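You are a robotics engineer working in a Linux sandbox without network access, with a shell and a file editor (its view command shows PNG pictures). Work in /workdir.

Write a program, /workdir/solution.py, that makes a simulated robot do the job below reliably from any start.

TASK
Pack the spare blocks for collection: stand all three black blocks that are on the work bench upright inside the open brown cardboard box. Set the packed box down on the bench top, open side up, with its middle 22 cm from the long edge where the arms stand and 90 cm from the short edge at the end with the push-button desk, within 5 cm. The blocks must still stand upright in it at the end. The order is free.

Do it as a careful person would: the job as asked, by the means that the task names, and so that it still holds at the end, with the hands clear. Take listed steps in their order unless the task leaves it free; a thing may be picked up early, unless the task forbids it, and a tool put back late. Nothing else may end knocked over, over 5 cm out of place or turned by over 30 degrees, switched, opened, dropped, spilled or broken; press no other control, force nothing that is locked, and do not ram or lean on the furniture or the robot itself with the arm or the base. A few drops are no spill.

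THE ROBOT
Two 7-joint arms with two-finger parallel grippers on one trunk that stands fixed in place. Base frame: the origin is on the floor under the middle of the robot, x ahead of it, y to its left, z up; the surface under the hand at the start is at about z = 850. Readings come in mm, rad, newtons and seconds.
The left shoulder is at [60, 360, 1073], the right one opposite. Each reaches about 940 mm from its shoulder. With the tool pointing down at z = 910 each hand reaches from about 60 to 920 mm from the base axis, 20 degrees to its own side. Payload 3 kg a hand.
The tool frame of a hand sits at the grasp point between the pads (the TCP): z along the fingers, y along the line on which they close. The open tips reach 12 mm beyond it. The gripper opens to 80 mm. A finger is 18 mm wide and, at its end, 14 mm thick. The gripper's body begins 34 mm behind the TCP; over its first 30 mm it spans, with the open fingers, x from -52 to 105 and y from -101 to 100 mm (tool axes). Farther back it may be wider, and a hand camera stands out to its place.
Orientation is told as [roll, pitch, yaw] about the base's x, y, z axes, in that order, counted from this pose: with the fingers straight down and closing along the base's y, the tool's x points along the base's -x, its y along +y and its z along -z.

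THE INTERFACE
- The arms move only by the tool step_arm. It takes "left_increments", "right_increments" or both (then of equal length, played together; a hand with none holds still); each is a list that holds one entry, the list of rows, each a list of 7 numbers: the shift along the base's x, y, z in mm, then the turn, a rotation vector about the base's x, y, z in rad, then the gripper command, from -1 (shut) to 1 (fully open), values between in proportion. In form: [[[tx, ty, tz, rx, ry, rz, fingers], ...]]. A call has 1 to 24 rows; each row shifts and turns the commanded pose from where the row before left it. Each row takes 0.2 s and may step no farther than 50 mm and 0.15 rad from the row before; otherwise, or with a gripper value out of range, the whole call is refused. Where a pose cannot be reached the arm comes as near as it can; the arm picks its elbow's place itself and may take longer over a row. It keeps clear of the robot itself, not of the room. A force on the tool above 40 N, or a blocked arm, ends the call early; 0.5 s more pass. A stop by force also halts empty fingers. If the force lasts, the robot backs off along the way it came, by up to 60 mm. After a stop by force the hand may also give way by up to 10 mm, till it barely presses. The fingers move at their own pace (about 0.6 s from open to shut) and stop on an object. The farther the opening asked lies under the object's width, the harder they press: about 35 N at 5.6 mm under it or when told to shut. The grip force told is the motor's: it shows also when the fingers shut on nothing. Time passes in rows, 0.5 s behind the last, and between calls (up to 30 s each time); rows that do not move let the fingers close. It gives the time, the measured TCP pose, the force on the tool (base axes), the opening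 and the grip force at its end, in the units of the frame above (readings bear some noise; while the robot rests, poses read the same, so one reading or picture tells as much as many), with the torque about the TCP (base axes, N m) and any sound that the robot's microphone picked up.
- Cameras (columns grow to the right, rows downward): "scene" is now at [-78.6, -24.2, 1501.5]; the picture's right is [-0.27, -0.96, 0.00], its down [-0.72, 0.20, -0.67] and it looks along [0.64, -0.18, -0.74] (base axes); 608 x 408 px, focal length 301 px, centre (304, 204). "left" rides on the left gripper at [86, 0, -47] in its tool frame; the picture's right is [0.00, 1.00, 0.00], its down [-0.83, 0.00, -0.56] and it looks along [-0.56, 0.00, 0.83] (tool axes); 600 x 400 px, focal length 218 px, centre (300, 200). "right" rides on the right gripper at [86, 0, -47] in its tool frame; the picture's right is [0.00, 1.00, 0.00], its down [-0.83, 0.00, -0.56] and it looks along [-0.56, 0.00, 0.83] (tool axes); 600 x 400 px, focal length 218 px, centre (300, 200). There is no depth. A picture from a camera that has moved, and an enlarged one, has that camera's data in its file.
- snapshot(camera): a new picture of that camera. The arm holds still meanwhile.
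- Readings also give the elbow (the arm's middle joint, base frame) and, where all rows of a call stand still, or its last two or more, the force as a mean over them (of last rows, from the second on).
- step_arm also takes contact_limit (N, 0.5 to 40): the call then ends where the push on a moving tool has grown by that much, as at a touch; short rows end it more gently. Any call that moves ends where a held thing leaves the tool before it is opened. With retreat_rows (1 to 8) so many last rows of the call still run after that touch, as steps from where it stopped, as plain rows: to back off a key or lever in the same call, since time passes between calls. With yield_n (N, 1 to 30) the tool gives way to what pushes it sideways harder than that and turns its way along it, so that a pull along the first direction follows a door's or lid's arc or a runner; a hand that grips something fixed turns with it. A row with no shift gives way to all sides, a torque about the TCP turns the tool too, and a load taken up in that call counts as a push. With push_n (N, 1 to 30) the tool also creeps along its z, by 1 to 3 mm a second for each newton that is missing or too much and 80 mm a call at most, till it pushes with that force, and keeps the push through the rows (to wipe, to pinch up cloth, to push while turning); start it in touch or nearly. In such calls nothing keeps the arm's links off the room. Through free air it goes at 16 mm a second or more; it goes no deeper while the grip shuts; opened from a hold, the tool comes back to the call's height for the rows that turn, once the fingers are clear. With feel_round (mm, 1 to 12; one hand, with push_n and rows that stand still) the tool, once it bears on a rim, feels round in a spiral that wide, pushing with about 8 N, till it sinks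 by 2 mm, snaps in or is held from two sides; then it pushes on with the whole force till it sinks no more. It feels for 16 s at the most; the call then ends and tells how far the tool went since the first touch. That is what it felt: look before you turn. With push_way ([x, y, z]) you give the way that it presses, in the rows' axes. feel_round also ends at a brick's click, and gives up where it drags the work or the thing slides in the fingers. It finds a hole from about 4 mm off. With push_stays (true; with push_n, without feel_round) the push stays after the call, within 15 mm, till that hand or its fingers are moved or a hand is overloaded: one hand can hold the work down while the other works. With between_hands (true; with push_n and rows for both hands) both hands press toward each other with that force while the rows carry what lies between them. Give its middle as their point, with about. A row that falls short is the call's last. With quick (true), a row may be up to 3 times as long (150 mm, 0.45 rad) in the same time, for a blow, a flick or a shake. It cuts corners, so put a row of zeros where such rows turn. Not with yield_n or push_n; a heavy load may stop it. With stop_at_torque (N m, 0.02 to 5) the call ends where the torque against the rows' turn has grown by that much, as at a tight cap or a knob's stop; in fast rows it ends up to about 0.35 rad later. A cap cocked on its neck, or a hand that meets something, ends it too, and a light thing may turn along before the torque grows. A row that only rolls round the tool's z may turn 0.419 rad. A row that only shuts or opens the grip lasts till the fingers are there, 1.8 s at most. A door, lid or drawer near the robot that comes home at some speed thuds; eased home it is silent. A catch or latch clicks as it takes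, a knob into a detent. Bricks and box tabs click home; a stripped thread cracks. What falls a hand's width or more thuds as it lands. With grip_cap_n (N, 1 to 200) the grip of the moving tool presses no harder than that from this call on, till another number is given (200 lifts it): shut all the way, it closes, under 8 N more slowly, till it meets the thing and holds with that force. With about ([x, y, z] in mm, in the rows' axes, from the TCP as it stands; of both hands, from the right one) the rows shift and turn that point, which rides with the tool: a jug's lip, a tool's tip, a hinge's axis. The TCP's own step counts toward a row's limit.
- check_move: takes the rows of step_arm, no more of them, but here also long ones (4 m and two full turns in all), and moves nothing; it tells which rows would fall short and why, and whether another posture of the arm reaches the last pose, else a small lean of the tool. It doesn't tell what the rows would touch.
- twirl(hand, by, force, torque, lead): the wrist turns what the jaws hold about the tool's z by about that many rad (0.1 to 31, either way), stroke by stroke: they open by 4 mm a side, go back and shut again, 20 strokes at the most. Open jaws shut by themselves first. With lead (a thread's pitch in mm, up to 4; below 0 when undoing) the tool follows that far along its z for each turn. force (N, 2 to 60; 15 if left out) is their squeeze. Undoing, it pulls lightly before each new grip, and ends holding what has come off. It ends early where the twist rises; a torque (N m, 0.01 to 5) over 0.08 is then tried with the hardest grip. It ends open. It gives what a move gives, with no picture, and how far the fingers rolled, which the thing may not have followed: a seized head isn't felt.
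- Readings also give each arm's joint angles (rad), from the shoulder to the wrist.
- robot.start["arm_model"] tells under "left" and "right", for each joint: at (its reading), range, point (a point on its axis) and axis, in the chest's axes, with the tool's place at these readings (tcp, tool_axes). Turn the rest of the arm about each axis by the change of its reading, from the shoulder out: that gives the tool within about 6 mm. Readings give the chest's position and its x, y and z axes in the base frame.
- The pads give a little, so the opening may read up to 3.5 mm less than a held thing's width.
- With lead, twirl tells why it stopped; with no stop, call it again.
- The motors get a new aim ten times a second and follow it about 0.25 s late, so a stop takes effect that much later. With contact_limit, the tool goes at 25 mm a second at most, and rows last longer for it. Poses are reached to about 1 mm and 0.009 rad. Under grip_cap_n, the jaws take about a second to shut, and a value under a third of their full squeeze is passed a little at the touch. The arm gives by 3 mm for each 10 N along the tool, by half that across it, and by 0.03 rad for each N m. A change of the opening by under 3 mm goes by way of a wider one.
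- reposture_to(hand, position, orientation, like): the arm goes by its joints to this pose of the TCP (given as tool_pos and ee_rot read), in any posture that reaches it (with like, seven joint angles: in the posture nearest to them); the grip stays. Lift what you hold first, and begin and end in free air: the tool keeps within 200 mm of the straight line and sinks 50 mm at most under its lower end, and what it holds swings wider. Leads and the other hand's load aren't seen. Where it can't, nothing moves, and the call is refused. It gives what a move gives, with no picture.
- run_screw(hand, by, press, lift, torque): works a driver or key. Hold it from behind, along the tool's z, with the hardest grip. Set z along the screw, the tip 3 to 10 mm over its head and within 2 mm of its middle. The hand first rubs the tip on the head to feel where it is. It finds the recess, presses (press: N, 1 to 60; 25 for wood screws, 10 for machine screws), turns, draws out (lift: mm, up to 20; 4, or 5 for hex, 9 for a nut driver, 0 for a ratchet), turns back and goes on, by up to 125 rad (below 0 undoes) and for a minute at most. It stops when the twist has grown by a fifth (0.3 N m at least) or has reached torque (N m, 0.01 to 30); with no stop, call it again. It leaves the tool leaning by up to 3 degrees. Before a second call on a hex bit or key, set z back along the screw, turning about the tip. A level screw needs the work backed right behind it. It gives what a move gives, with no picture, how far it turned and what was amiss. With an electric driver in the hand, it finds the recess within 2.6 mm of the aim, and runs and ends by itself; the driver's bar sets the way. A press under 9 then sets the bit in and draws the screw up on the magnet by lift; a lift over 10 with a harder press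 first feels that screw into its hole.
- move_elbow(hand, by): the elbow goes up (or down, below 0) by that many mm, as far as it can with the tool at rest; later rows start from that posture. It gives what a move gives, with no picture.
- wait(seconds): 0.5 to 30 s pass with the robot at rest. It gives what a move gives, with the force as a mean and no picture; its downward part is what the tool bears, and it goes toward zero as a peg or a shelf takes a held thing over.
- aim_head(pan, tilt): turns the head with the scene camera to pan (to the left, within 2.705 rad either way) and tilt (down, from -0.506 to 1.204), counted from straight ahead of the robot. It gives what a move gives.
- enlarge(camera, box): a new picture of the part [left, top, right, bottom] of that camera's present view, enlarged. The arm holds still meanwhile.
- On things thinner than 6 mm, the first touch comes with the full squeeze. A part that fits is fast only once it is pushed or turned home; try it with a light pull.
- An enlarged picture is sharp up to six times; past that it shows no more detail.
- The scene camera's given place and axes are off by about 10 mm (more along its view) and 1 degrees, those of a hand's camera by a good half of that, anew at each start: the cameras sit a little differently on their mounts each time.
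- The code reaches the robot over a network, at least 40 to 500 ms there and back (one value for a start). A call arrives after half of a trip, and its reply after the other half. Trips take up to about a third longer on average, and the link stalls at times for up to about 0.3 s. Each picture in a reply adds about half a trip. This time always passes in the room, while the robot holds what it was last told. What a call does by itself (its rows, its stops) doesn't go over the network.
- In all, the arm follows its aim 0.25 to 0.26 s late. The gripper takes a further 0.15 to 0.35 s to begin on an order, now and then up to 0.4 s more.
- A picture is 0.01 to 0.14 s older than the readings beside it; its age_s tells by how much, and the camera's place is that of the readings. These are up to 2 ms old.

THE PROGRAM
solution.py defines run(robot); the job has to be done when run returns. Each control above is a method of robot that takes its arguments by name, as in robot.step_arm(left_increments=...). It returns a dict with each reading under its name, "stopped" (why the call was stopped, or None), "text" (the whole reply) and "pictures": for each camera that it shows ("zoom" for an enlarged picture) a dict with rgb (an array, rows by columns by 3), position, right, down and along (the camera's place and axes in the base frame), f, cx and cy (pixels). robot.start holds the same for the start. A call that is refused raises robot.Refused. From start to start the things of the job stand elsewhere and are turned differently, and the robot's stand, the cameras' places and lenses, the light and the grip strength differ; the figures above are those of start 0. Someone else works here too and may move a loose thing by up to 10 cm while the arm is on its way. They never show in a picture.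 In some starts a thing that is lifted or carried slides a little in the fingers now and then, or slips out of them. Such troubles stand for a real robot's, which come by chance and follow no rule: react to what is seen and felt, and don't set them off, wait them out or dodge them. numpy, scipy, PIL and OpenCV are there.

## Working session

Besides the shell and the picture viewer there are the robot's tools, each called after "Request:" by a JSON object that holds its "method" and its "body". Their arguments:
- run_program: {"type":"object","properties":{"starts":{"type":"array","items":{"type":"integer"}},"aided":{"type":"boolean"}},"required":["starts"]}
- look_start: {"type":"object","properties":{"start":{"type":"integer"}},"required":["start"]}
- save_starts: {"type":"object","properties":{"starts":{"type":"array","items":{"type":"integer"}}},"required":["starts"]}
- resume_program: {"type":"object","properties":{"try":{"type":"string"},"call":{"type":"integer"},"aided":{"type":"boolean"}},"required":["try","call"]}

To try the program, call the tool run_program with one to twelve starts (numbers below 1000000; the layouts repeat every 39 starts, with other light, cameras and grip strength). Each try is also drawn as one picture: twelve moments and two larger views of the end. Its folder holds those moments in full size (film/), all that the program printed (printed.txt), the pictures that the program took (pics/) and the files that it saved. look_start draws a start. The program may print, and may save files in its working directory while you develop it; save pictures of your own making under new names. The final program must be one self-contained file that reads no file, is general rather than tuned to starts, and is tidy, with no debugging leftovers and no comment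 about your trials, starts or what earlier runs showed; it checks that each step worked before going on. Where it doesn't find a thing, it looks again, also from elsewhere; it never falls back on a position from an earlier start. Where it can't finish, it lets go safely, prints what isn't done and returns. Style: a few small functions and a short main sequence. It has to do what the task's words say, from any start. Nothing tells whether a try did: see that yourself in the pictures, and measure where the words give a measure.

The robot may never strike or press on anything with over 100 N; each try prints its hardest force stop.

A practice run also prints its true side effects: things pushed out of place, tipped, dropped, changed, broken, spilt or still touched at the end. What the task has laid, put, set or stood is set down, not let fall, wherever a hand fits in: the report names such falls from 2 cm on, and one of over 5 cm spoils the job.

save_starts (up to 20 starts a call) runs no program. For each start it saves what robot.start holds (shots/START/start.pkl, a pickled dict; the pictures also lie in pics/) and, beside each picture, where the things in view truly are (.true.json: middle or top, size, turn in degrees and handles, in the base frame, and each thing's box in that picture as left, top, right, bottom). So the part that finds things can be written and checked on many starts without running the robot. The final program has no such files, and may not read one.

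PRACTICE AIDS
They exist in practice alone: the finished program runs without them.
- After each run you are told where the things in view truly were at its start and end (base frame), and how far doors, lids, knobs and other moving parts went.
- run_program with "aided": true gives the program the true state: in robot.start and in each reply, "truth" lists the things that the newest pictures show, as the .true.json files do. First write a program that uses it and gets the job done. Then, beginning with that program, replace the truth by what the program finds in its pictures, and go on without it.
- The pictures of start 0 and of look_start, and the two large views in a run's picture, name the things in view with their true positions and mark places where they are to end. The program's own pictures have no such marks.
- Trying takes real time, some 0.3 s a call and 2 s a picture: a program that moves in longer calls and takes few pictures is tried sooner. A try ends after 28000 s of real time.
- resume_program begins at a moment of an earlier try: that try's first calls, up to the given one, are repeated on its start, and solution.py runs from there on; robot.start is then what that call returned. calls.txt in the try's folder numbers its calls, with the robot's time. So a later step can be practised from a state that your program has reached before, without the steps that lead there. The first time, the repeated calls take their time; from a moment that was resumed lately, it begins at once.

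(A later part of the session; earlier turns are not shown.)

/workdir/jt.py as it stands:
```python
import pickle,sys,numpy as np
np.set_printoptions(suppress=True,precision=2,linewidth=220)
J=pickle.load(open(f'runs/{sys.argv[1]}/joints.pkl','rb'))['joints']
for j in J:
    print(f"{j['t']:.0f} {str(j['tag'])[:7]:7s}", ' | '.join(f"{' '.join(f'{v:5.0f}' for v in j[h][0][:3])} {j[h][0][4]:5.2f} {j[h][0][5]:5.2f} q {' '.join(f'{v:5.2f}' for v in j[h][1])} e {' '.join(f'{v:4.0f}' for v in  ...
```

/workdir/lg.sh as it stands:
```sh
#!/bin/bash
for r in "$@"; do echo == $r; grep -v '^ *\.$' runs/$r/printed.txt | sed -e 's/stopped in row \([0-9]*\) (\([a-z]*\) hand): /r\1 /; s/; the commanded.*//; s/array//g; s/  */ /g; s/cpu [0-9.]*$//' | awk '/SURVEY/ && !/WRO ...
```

Request:
{"method": "run_program", "body": {"starts": [32,36,28], "aided": true}}

```text
start 32: the program ran to its end; ended at 331 s after 216 calls; force stops 0; side effects: none; picture: runs/040_start32/film.png
truly, at the start (base frame, mm): black block middle [492.0, 310.0, 898.0], turned 152.0 degrees; black block middle [474.0, -37.0, 898.0], turned -28.0 degrees; black block middle [499.0, -150.0, 898.0], turned 83.0 degrees; open cardboard box middle [801.0, -43.0, 930.0], turned 180.0 degrees; work bench top [760.0, 100.0, 850.0], turned -90.0 degrees; plug gauge middle [676.0, 431.0, 856.0], turned -78.0 degrees; pivot bush middle [702.0, -442.0, 863.0], turned -90.0 degrees
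truly, at the end (base frame, mm): black block middle [608.0, -64.0, 904.0], turned 179.0 degrees; ship carton top [562.0, -100.0, 856.0], turned -90.0 degrees; black block middle [520.0, -101.0, 904.0], turned 180.0 degrees; black block middle [606.0, -137.0, 904.0], turned 0.0 degrees; open cardboard box middle [559.0, -102.0, 930.0], turned -90.0 degrees; work bench top [760.0, 100.0, 850.0], turned -90.0 degrees; plug gauge middle [676.0, 431.0, 856.0], turned -78.0 degrees
truly, parts that move: parts scale tare button slides from 0 (shut) to 2 (open) mm: -0 at the start, -0 to -0 on the way, -0 at the end; line start button slides from 0 (shut) to 4 (open) mm: -0 at the start, -0 to -0 on the way, -0 at the end; stop button slides from 0 (shut) to 4 (open) mm: -0 at the start, -0 to -0 on the way, -0 at the end; near belt button slides from 0 (shut) to 4 (open) mm: -0 at the start, -0 to -0 on the way, -0 at the end; reset button slides from 0 (shut) to 4 (open) mm: -0 at the start, -0 to -0 on the way, -0 at the end; top bench drawer slides from 0 (shut) to 420 (open) mm: 0 at the start, 0 to 0 on the way, 0 at the end; far belt button slides from 0 (shut) to 4 (open) mm: -0 at the start, -0 to -0 on the way, -0 at the end
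                                                                                                                                                                                                                                                                                                                                                                                                                                                                                                                                                                                                                                                                                                                                                                                                                                                                                                                                                                                                                                                                                                                                                                                                                                                                                                                                                                                                                                                                                                                                                                                                                                                                                                                                                                                                                                                                                                                                                                                                                                                                                                                                                                                                                                                                                                                                                                                                                                                                                                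                                                                                                  .

start 36: the program ran to its end; ended at 491 s after 315 calls; force stops 0; side effects: none; picture: runs/040_start36/film.png
truly, at the start (base frame, mm): black block middle [342.0, 345.0, 898.0], turned 163.0 degrees; black block middle [393.0, 54.0, 898.0], turned -155.0 degrees; black block middle [451.0, -213.0, 898.0], turned 20.0 degrees; open cardboard box middle [748.0, 65.0, 930.0], turned -69.0 degrees; work bench top [710.0, 250.0, 850.0], turned -90.0 degrees; plug gauge middle [538.0, 485.0, 856.0], turned -78.0 degrees; pivot bush middle [652.0, -292.0, 863.0], turned -90.0 degrees; pivot bush middle [648.0, -322.0, 863.0], turned -70.0 degrees; pivot bush middle [678.0, -308.0, 863.0], turned -50.0 degrees; parts bin middle [710.0, -320.0, 885.0], turned -90.0 degrees; pivot bush middle [677.0, -353.0, 864.0], turned -76.0 degrees; pivot bush middle [724.0, -340.0, 864.0], turned 34.0 degrees; parts scale tare button middle [644.0, 685.0, 869.0], slid to -0.0 (shut 0.0, open 2.0)
truly, at the end (base frame, mm): black block middle [470.0, 53.0, 904.0], turned 0.0 degrees; ship carton top [511.0, 52.0, 856.0], turned -90.0 degrees; black block middle [558.0, 88.0, 904.0], turned 180.0 degrees; black block middle [553.0, 18.0, 904.0], turned 0.0 degrees; open cardboard box middle [509.0, 50.0, 930.0], turned -90.0 degrees; pivot bush middle [652.0, -292.0, 863.0], turned -90.0 degrees; pivot bush middle [648.0, -322.0, 863.0], turned -70.0 degrees; pivot bush middle [678.0, -308.0, 863.0], turned -50.0 degrees; pivot bush middle [677.0, -353.0, 864.0], turned -76.0 degrees; parts bin middle [710.0, -320.0, 885.0], turned -90.0 degrees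; pivot bush middle [722.0, -285.0, 864.0], turned -131.0 degrees; line start button middle [725.0, -475.0, 943.0], slid to -0.0 (shut 0.0, open 4.0); pivot bush middle [724.0, -340.0, 864.0], turned 34.0 degrees
truly, parts that move: parts scale tare button slides from 0 (shut) to 2 (open) mm: -0 at the start, -0 to -0 on the way, -0 at the end; line start button slides from 0 (shut) to 4 (open) mm: -0 at the start, -0 to -0 on the way, -0 at the end; stop button slides from 0 (shut) to 4 (open) mm: -0 at the start, -0 to -0 on the way, -0 at the end; reset button slides from 0 (shut) to 4 (open) mm: -0 at the start, -0 to -0 on the way, -0 at the end; emergency stop button slides from 0 (shut) to 7 (open) mm: 0 at the start, 0 to 0 on the way, 0 at the end; near belt button slides from 0 (shut) to 4 (open) mm: -0 at the start, -0 to -0 on the way, -0 at the end; air valve lever turns from 0 (shut) to 90 (open) degrees: 0 at the start, 0 to 0 on the way, 0 at the end; far belt button slides from 0 (shut) to 4 (open) mm: -0 at the start, -0 to -0 on the way, -0 at the end
                                                                                                                                                                                                                                                                                                                                                                                                                                                                                                                                                                                                                                                                                                                                                                                                                                                                                                                                                                                                                                                                                                                                                                                                                                                                                                                                                             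                                                                                                                                                                                                                                                                                                                                                                                                                                                                                                                                                                                                                                                                                                                                                                                                                                                                                                                                                                                                                                                                                                                                                                                                                                     .

start 28: the program ran to its end; ended at 643 s after 377 calls; force stops 0; side effects: none; picture: runs/040_start28/film.png
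truly, at the start (base frame, mm): black block middle [412.0, -53.0, 898.0], turned 94.0 degrees; black block middle [378.0, -180.0, 898.0], turned 117.0 degrees; black block middle [547.0, -257.0, 898.0], turned 83.0 degrees; open cardboard box middle [772.0, -50.0, 930.0], turned -1.0 degrees; work bench top [760.0, 150.0, 850.0], turned -90.0 degrees; plug gauge middle [676.0, 307.0, 856.0], turned -78.0 degrees; pivot bush middle [702.0, -392.0, 863.0], turned -90.0 degrees; pivot bush middle [698.0, -422.0, 863.0], turned -70.0 degrees; pivot bush middle [728.0, -408.0, 863.0], turned -50.0 degrees; pivot bush middle [727.0, -453.0, 864.0], turned -76.0 degrees; parts bin middle [760.0, -420.0, 885.0], turned -90.0 degrees; pivot bush middle [772.0, -385.0, 864.0], turned -131.0 degrees; pivot bush middle [774.0, -440.0, 864.0], turned 34.0 degrees; line start button middle [775.0, -575.0, 943.0], slid to -0.0 (shut 0.0, open 4.0); stop button middle [775.0, -670.0, 943.0], slid to -0.0 (shut 0.0, open 4.0)
truly, at the end (base frame, mm): black block middle [602.0, -12.0, 904.0], turned -180.0 degrees; ship carton top [561.0, -47.0, 856.0], turned -90.0 degrees; black block middle [515.0, -48.0, 904.0], turned 0.0 degrees; black block middle [604.0, -82.0, 904.0], turned 0.0 degrees; open cardboard box middle [558.0, -49.0, 930.0], turned -90.0 degrees; work bench top [760.0, 150.0, 850.0], turned -90.0 degrees; plug gauge middle [676.0, 307.0, 856.0], turned -78.0 degrees
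truly, parts that move: line start button slides from 0 (shut) to 4 (open) mm: -0 at the start, -0 to -0 on the way, -0 at the end; stop button slides from 0 (shut) to 4 (open) mm: -0 at the start, -0 to -0 on the way, -0 at the end; parts scale tare button slides from 0 (shut) to 2 (open) mm: -0 at the start, -0 to -0 on the way, -0 at the end; reset button slides from 0 (shut) to 4 (open) mm: -0 at the start, -0 to -0 on the way, -0 at the end; emergency stop button slides from 0 (shut) to 7 (open) mm: 0 at the start, 0 to 0 on the way, 0 at the end; far belt button slides from 0 (shut) to 4 (open) mm: -0 at the start, -0 to -0 on the way, -0 at the end; near belt button slides from 0 (shut) to 4 (open) mm: -0 at the start, -0 to -0 on the way, -0 at the end
                                                                                                                                                                                                                                                                                                                                                                                                                                                                                                                                                                                                                                                                                                                                                                                                                                                                                                                                                                                                                                                                                                                                                                                                                                                                                                                                                                                                                                                                                                                                                                                                                                                                                             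                                                                                                                                                                                                                                                                                                                                                                                                                                                                                                                                                                                                                                                                                                                                                                                                                                                                                                     .
```

```bash
cd /workdir; W=220 ./lg.sh 040_start32; for d in 040_start36 040_start28; do W=300 ./lg.sh $d | grep -E '==|WRONG|Looking|STOP|SAG|LOWER|DRAG|HOLD|ELBOW|SHORT| at '; done; python jt.py 040_start36 | grep -E 'survey|STRAI' | head -40
```

```text
== 040_start32
8s #8 CAL [([-0.58, -0.44, 0.28], ([-0.8, 2. , -1.8])), ([0.28, -0.27, -0.27], ([-5. , 3.9, -4. ]))] [ 344. -1000.] goal error [4. 0.]
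20s #13 SURVEY <box 805 -46 0> [<upright 475 -38 -27>, <upright 494 309 149>, <upright 502 -149 81>] 
20s #13 MOVE <upright 502 -149 81> [right a0 h73 t0 p0.00] -> <upright 524 -470 0> lifts [20] lane 180 
63s #20 SURVEY <box 805 -47 180> [<upright 523 -472 -5>, <upright 475 -38 -28>, <upright 495 309 150>] 
63s #20 MOVE <upright 475 -38 -28> [left a0 h73 t0 p0.00] -> <upright 524 440 0> lifts [124] lane 180 
109s #27 SURVEY <box 805 -46 0> [<upright 523 -472 176>, <upright 524 441 4>, <upright 495 309 149>] 
109s #27 BOX <box 805 -46 0> <box 560 -100 90>
109s #27 HOLD {'right': (([-157., -0.]), np.float64(1.57))} refused 0
151s #33 SURVEY <box 560 -99 90> [<upright 523 -471 -2>, <upright 496 311 155>, <upright 523 441 1>] 
151s #33 MOVE <upright 523 -471 -2> [right a0 h73 t0 p0.00] -> <upright 604 -136 -0 in> lifts [14, 179] lane 179 
197s #43 SURVEY <box 559 -99 90> [<upright 496 311 152>, <upright 523 441 1>, <upright 610 -137 180 in>] 
197s #43 MOVE <upright 496 311 152> [left a0 h73 t180 p0.00] -> <upright 604 -64 180 in> lifts [14, 179] lane 152 
245s #53 SURVEY <box 559 -99 90> [<upright 524 441 1>, <upright 609 -65 2 in>, <upright 609 -135 182 in>] 
245s #53 MOVE <upright 524 441 1> [left a0 h73 t0 p0.00] -> <upright 515 -99 180 in> lifts [14, 180] lane 180 
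298s #63 SURVEY <box 560 -100 90> [<upright 521 -101 179 in>, <upright 605 -67 9 in>, <upright 603 -135 -4 in>] 
298s #63 BOX <box 560 -100 90> <box 564 -100 90>
298s #63 HOLD {'left': (([157., -0.]), np.float64(-0.01)), 'right': (([-157., 0.]), np.float64(-0.01))} refused 0
330s #70 SURVEY <box 564 -100 90> [<upright 525 -102 180 in>, <upright 609 -68 8 in>, <upright 608 -135 -4 in>] 
Done.
330s #70 END 
== 040_start36
144s #34 HOLD {'left': (([ 0., 117.]), np.float64(-1.2))} refused 0
203s #43 SAG 23 [20]
Looking again: the block has slid in the fingers.
203s #43 at [(([472.4, 352.2, 942.6, 0. , 0. , 0. ]), 36.2)] 
Looking again: the load slipped.
241s #50 at [(([ 465.8, 352.8, 1100.8, -0. , -0. , -0. ]), 0.1)] r7 the held thing left the tool
380s #77 SAG 23 [21]
Looking again: the block has slid in the fingers.
380s #77 at [(([446. , 351.5, 943.6, -0. , 0. , -3.1]), 37.5)] 
455s #91 HOLD {'left': (([157., 0.]), np.float64(-0.0)), 'right': (([-157., -0.]), np.float64(-0.0))} refused 0
== 040_start28
Looking again: the load slipped.
140s #29 at [(([ 448.5, -329.6, 944.5, 0. , -0. , 0.8]), 0.0)] r12 the held thing left the tool
197s #41 HOLD {'right': (([ 0., 117.]), np.float64(3.13))} refused 0
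Looking again: the load slipped.
268s #50 at [(([ 516.8, -347.3, 1110. , 0. , -0. , -0. ]), 0.0)] r7 the held thing left the tool
Looking again: the load slipped.
370s #71 at [(([ 520.2, -557. , 1087.5, -0. , -0. , -0. ]), 0.0)] r7 the held thing left the tool
413s #81 SAG -10 [1]
607s #115 HOLD {'left': (([157., 0.]), np.float64(-0.02)), 'right': (([-157., -0.]), np.float64(-0.02))} refused 0
15 survey    330   239  1251 -0.00  0.00 q -0.11 -0.87  0.31  2.30  0.24  1.67  0.12 e -127  313 1336 |   328  -241  1250  0.00 -0.00 q  0.15 -0.83  0.16  2.32  0.12  1.64  0.27 e -116 -378 1345
15 STRAIGH   330   239  1251 -0.00  0.00 q -0.11 -0.87  0.31  2.30  0.24  1.67  0.12 e -127  313 1336 |   328  -241  1250  0.00 -0.00 q  0.15 -0.83  0.16  2.32  0.12  1.64  0.27 e -116 -378 1345
16 survey    331   240  1250 -0.00 -0.00 q -0.11 -0.87  0.31  2.31  0.24  1.67  0.12 e -126  315 1337 |   330  -240  1250  0.00 -0.00 q  0.15 -0.82  0.16  2.31  0.12  1.64  0.27 e -113 -371 1347
20 survey    660   218  1199  0.21  0.00 q -0.11  0.38  0.44  1.23 -0.09  1.76  0.31 e  247  347 1339 |   662   -82  1199  0.20  0.00 q  0.25  0.59  0.29  0.88 -0.07  1.87  0.48 e  288 -277 1293
22 survey    660    69  1200  0.20 -0.00 q  0.18  0.63  0.46  0.84 -0.17  1.88  0.54 e  294  278 1284 |   659  -231  1200  0.20  0.00 q  0.03  0.34  0.22  1.25 -0.03  1.75  0.24 e  241 -338 1345
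54 survey    330   239  1251  0.00 -0.00 q -0.27 -0.91  0.39  2.29  0.30  1.71  0.03 e -128  275 1329 |   330  -241  1250  0.00 -0.00 q  0.08 -0.83  0.20  2.31  0.15  1.65  0.23 e -121 -359 1344
56 STRAIGH   330   240  1251  0.00  0.00 q  0.35 -0.81  0.04  2.31  0.03  1.64  0.38 e -103  413 1353 |   330  -241  1250  0.00 -0.00 q  0.08 -0.83  0.20  2.31  0.15  1.65  0.23 e -122 -359 1346
57 survey    330   240  1249  0.00 -0.01 q  0.35 -0.81  0.04  2.32  0.03  1.63  0.37 e -105  413 1350 |   331  -240  1250  0.00 -0.00 q  0.08 -0.83  0.20  2.31  0.15  1.65  0.23 e -120 -358 1344
61 survey    661   218  1200  0.20  0.00 q  0.26  0.35 -0.05  1.23  0.06  1.75  0.21 e  242  316 1344 |   659   -81  1200  0.20  0.00 q  0.20  0.59  0.37  0.89 -0.12  1.87  0.51 e  289 -284 1291
64 survey    659    68  1199  0.20  0.00 q  0.41  0.60  0.02  0.84  0.07  1.88  0.45 e  286  259 1287 |   660  -232  1201  0.20  0.00 q -0.04  0.35  0.31  1.25 -0.05  1.76  0.26 e  246 -343 1346
96 survey    330   240  1250  0.00  0.00 q  0.69 -0.82 -0.16  2.31 -0.12  1.65  0.57 e  -70  480 1348 |   329  -239  1248 -0.00 -0.00 q -0.23 -0.91  0.38  2.31  0.29  1.69  0.05 e -129 -282 1325
98 STRAIGH   331   240  1251  0.00  0.00 q  0.69 -0.82 -0.16  2.31 -0.12  1.65  0.57 e  -70  480 1348 |   330  -239  1248 -0.00 -0.00 q  0.35 -0.81  0.04  2.33  0.03  1.63  0.39 e -100 -415 1351
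99 survey    330   240  1251  0.00  0.00 q  0.69 -0.82 -0.16  2.31 -0.12  1.65  0.57 e  -70  480 1348 |   330  -240  1250 -0.00  0.00 q  0.35 -0.81  0.04  2.32  0.03  1.63  0.38 e -100 -416 1352
103 survey    659   217  1199  0.20 -0.00 q  0.58  0.38 -0.49  1.24  0.20  1.76  0.13 e  236  291 1340 |   660   -82  1200  0.20  0.00 q  0.36  0.57  0.08  0.89  0.04  1.86  0.44 e  280 -267 1294
105 survey    660    70  1200  0.20 -0.00 q  0.62  0.63 -0.38  0.82  0.29  1.91  0.36 e  282  240 1282 |   660  -232  1200  0.20 -0.00 q  0.19  0.34  0.01  1.24  0.04  1.75  0.21 e  238 -326 1342
136 survey    330   242  1250 -0.00  0.00 q  0.69 -0.83 -0.17  2.32 -0.12  1.64  0.57 e  -66  482 1345 |   331  -240  1250  0.00  0.00 q  0.06 -0.83  0.21  2.31  0.16  1.65  0.22 e -122 -353 1345
136 STRAIGH   330   242  1250 -0.00  0.00 q  0.69 -0.83 -0.17  2.32 -0.12  1.64  0.57 e  -66  482 1345 |   331  -240  1250  0.00  0.00 q  0.06 -0.83  0.21  2.31  0.16  1.65  0.22 e -122 -353 1345
138 survey    331   239  1250  0.00  0.00 q  0.69 -0.82 -0.16  2.31 -0.12  1.64  0.57 e  -68  481 1350 |   330  -240  1250  0.00  0.00 q  0.06 -0.83  0.21  2.31  0.16  1.65  0.22 e -119 -354 1345
142 survey    660   218  1200  0.20  0.00 q  0.60  0.38 -0.51  1.23  0.21  1.77  0.12 e  237  289 1337 |   660   -81  1200  0.20 -0.00 q  0.19  0.60  0.39  0.88 -0.12  1.87  0.52 e  291 -283 1292
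144 survey    659    68  1200  0.20 -0.00 q  0.63  0.63 -0.39  0.83  0.30  1.90  0.36 e  276  239 1285 |   661  -232  1200  0.20 -0.00 q -0.05  0.35  0.33  1.25 -0.06  1.75  0.26 e  241 -344 1344
174 survey    330   240  1250 -0.00  0.00 q  0.45 -0.81 -0.02  2.32 -0.02  1.63  0.44 e  -95  435 1349 |   328  -239  1250  0.00  0.00 q -0.22 -0.90  0.37  2.30  0.29  1.70  0.05 e -127 -287 1330
176 STRAIGH   330   240  1250 -0.00  0.00 q  0.45 -0.81 -0.02  2.32 -0.01  1.63  0.44 e  -95  436 1352 |   329  -239  1250 -0.00  0.00 q  0.36 -0.81  0.04  2.32  0.03  1.63  0.38 e -103 -417 1352
177 survey    330   240  1250  0.00  0.00 q  0.45 -0.81 -0.02  2.32 -0.01  1.63  0.44 e  -92  436 1351 |   329  -240  1250 -0.00 -0.00 q  0.35 -0.81  0.04  2.32  0.03  1.63  0.39 e -101 -416 1350
180 survey    576   201  1199  0.20 -0.00 q  0.40  0.06 -0.13  1.63  0.06  1.64  0.27 e  156  330 1385 |   576   -99  1200  0.21 -0.00 q  0.35  0.19  0.09  1.46  0.07  1.68  0.45 e  185 -303 1370
183 survey    574    52  1200  0.20 -0.00 q  0.52  0.26 -0.02  1.37  0.10  1.69  0.50 e  200  284 1359 |   575  -249  1200  0.20 -0.00 q  0.21  0.02 -0.01  1.68  0.04  1.64  0.20 e  147 -342 1387
204 survey    472   352   943  0.00  0.00 q  0.32 -0.20 -0.31  2.66 -0.10  0.68  0.09 e   80  381 1396 |   329  -549  1249 -0.00  0.00 q -0.02 -0.78 -0.37  2.25 -0.26  1.63 -0.31 e -110 -386 1351
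207 survey    471   352   978  0.00 -0.00 q  0.31 -0.28 -0.30  2.63 -0.11  0.79  0.10 e   55  387 1400 |   329  -549  1249  0.00  0.00 q -0.02 -0.78 -0.37  2.25 -0.26  1.63 -0.31 e -110 -388 1352
209 survey    472   352  1080  0.00  0.00 q  0.29 -0.43 -0.26  2.48 -0.12  1.09  0.12 e    8  395 1395 |   329  -549  1249  0.00  0.00 q -0.02 -0.78 -0.37  2.25 -0.26  1.63 -0.31 e -109 -387 1351
213 survey    330   241  1250  0.00  0.00 q  0.39 -0.81  0.02  2.31  0.01  1.64  0.40 e -101  423 1350 |   330  -239  1248  0.00  0.00 q  0.11 -0.83  0.19  2.32  0.14  1.64  0.24 e -120 -365 1348
213 STRAIGH   330   241  1250  0.00  0.00 q  0.39 -0.81  0.02  2.31  0.01  1.64  0.40 e -101  423 1350 |   330  -239  1248  0.00  0.00 q  0.11 -0.83  0.19  2.32  0.14  1.64  0.24 e -120 -365 1348
214 survey    330   240  1250 -0.01 -0.00 q  0.39 -0.81  0.02  2.32  0.01  1.63  0.40 e -100  424 1352 |   330  -240  1250 -0.00  0.00 q  0.10 -0.83  0.19  2.31  0.14  1.65  0.24 e -119 -364 1346
217 survey    576   200  1200  0.20 -0.00 q  0.34  0.06 -0.07  1.63  0.06  1.64  0.27 e  157  331 1380 |   575   -99  1200  0.20 -0.00 q  0.12  0.19  0.36  1.48  0.02  1.66  0.48 e  192 -317 1370
220 survey    574    50  1200  0.20  0.01 q  0.47  0.27  0.05  1.36  0.09  1.70  0.52 e  203  282 1356 |   574  -249  1200  0.20 -0.00 q -0.04  0.02  0.24  1.68  0.04  1.64  0.20 e  147 -344 1388
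244 survey    466   353  1136 -0.01 -0.00 q  0.26 -0.50 -0.21  2.39 -0.11  1.23  0.11 e  -12  397 1387 |   331  -550  1250  0.00 -0.00 q -0.27 -0.72 -0.23  2.25 -0.15  1.60 -0.44 e  -87 -335 1365
245 survey    466   353  1135 -0.01 -0.00 q  0.26 -0.50 -0.21  2.39 -0.11  1.23  0.11 e  -12  397 1387 |   331  -550  1250  0.00 -0.00 q -0.27 -0.72 -0.23  2.25 -0.15  1.60 -0.44 e  -87 -335 1365
250 survey    330   241  1250 -0.00  0.00 q  0.34 -0.81  0.05  2.32  0.03  1.63  0.38 e -104  413 1351 |   331  -241  1250  0.00  0.00 q -0.12 -0.87  0.31  2.31  0.24  1.68  0.11 e -127 -314 1338
250 STRAIGH   330   241  1250 -0.00  0.00 q  0.34 -0.81  0.05  2.32  0.03  1.63  0.38 e -104  413 1351 |   331  -241  1250  0.00  0.00 q -0.12 -0.87  0.31  2.31  0.24  1.68  0.11 e -127 -314 1338
251 survey    330   239  1250 -0.00 -0.00 q  0.34 -0.81  0.05  2.32  0.03  1.63  0.38 e -104  413 1351 |   330  -240  1250  0.00  0.00 q -0.12 -0.87  0.31  2.31  0.24  1.68  0.12 e -127 -314 1339
254 survey    575   201  1199  0.21 -0.00 q  0.29  0.07 -0.02  1.63  0.06  1.65  0.27 e  160  332 1383 |   576   -99  1199  0.20 -0.00 q -0.11  0.22  0.63  1.47 -0.04  1.66  0.52 e  198 -325 1368
257 survey    576    51  1201  0.20  0.01 q  0.43  0.27  0.09  1.36  0.07  1.69  0.53 e  202  286 1357 |   575  -248  1201  0.20  0.00 q -0.29  0.03  0.49  1.67  0.03  1.64  0.20 e  147 -345 1384
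```

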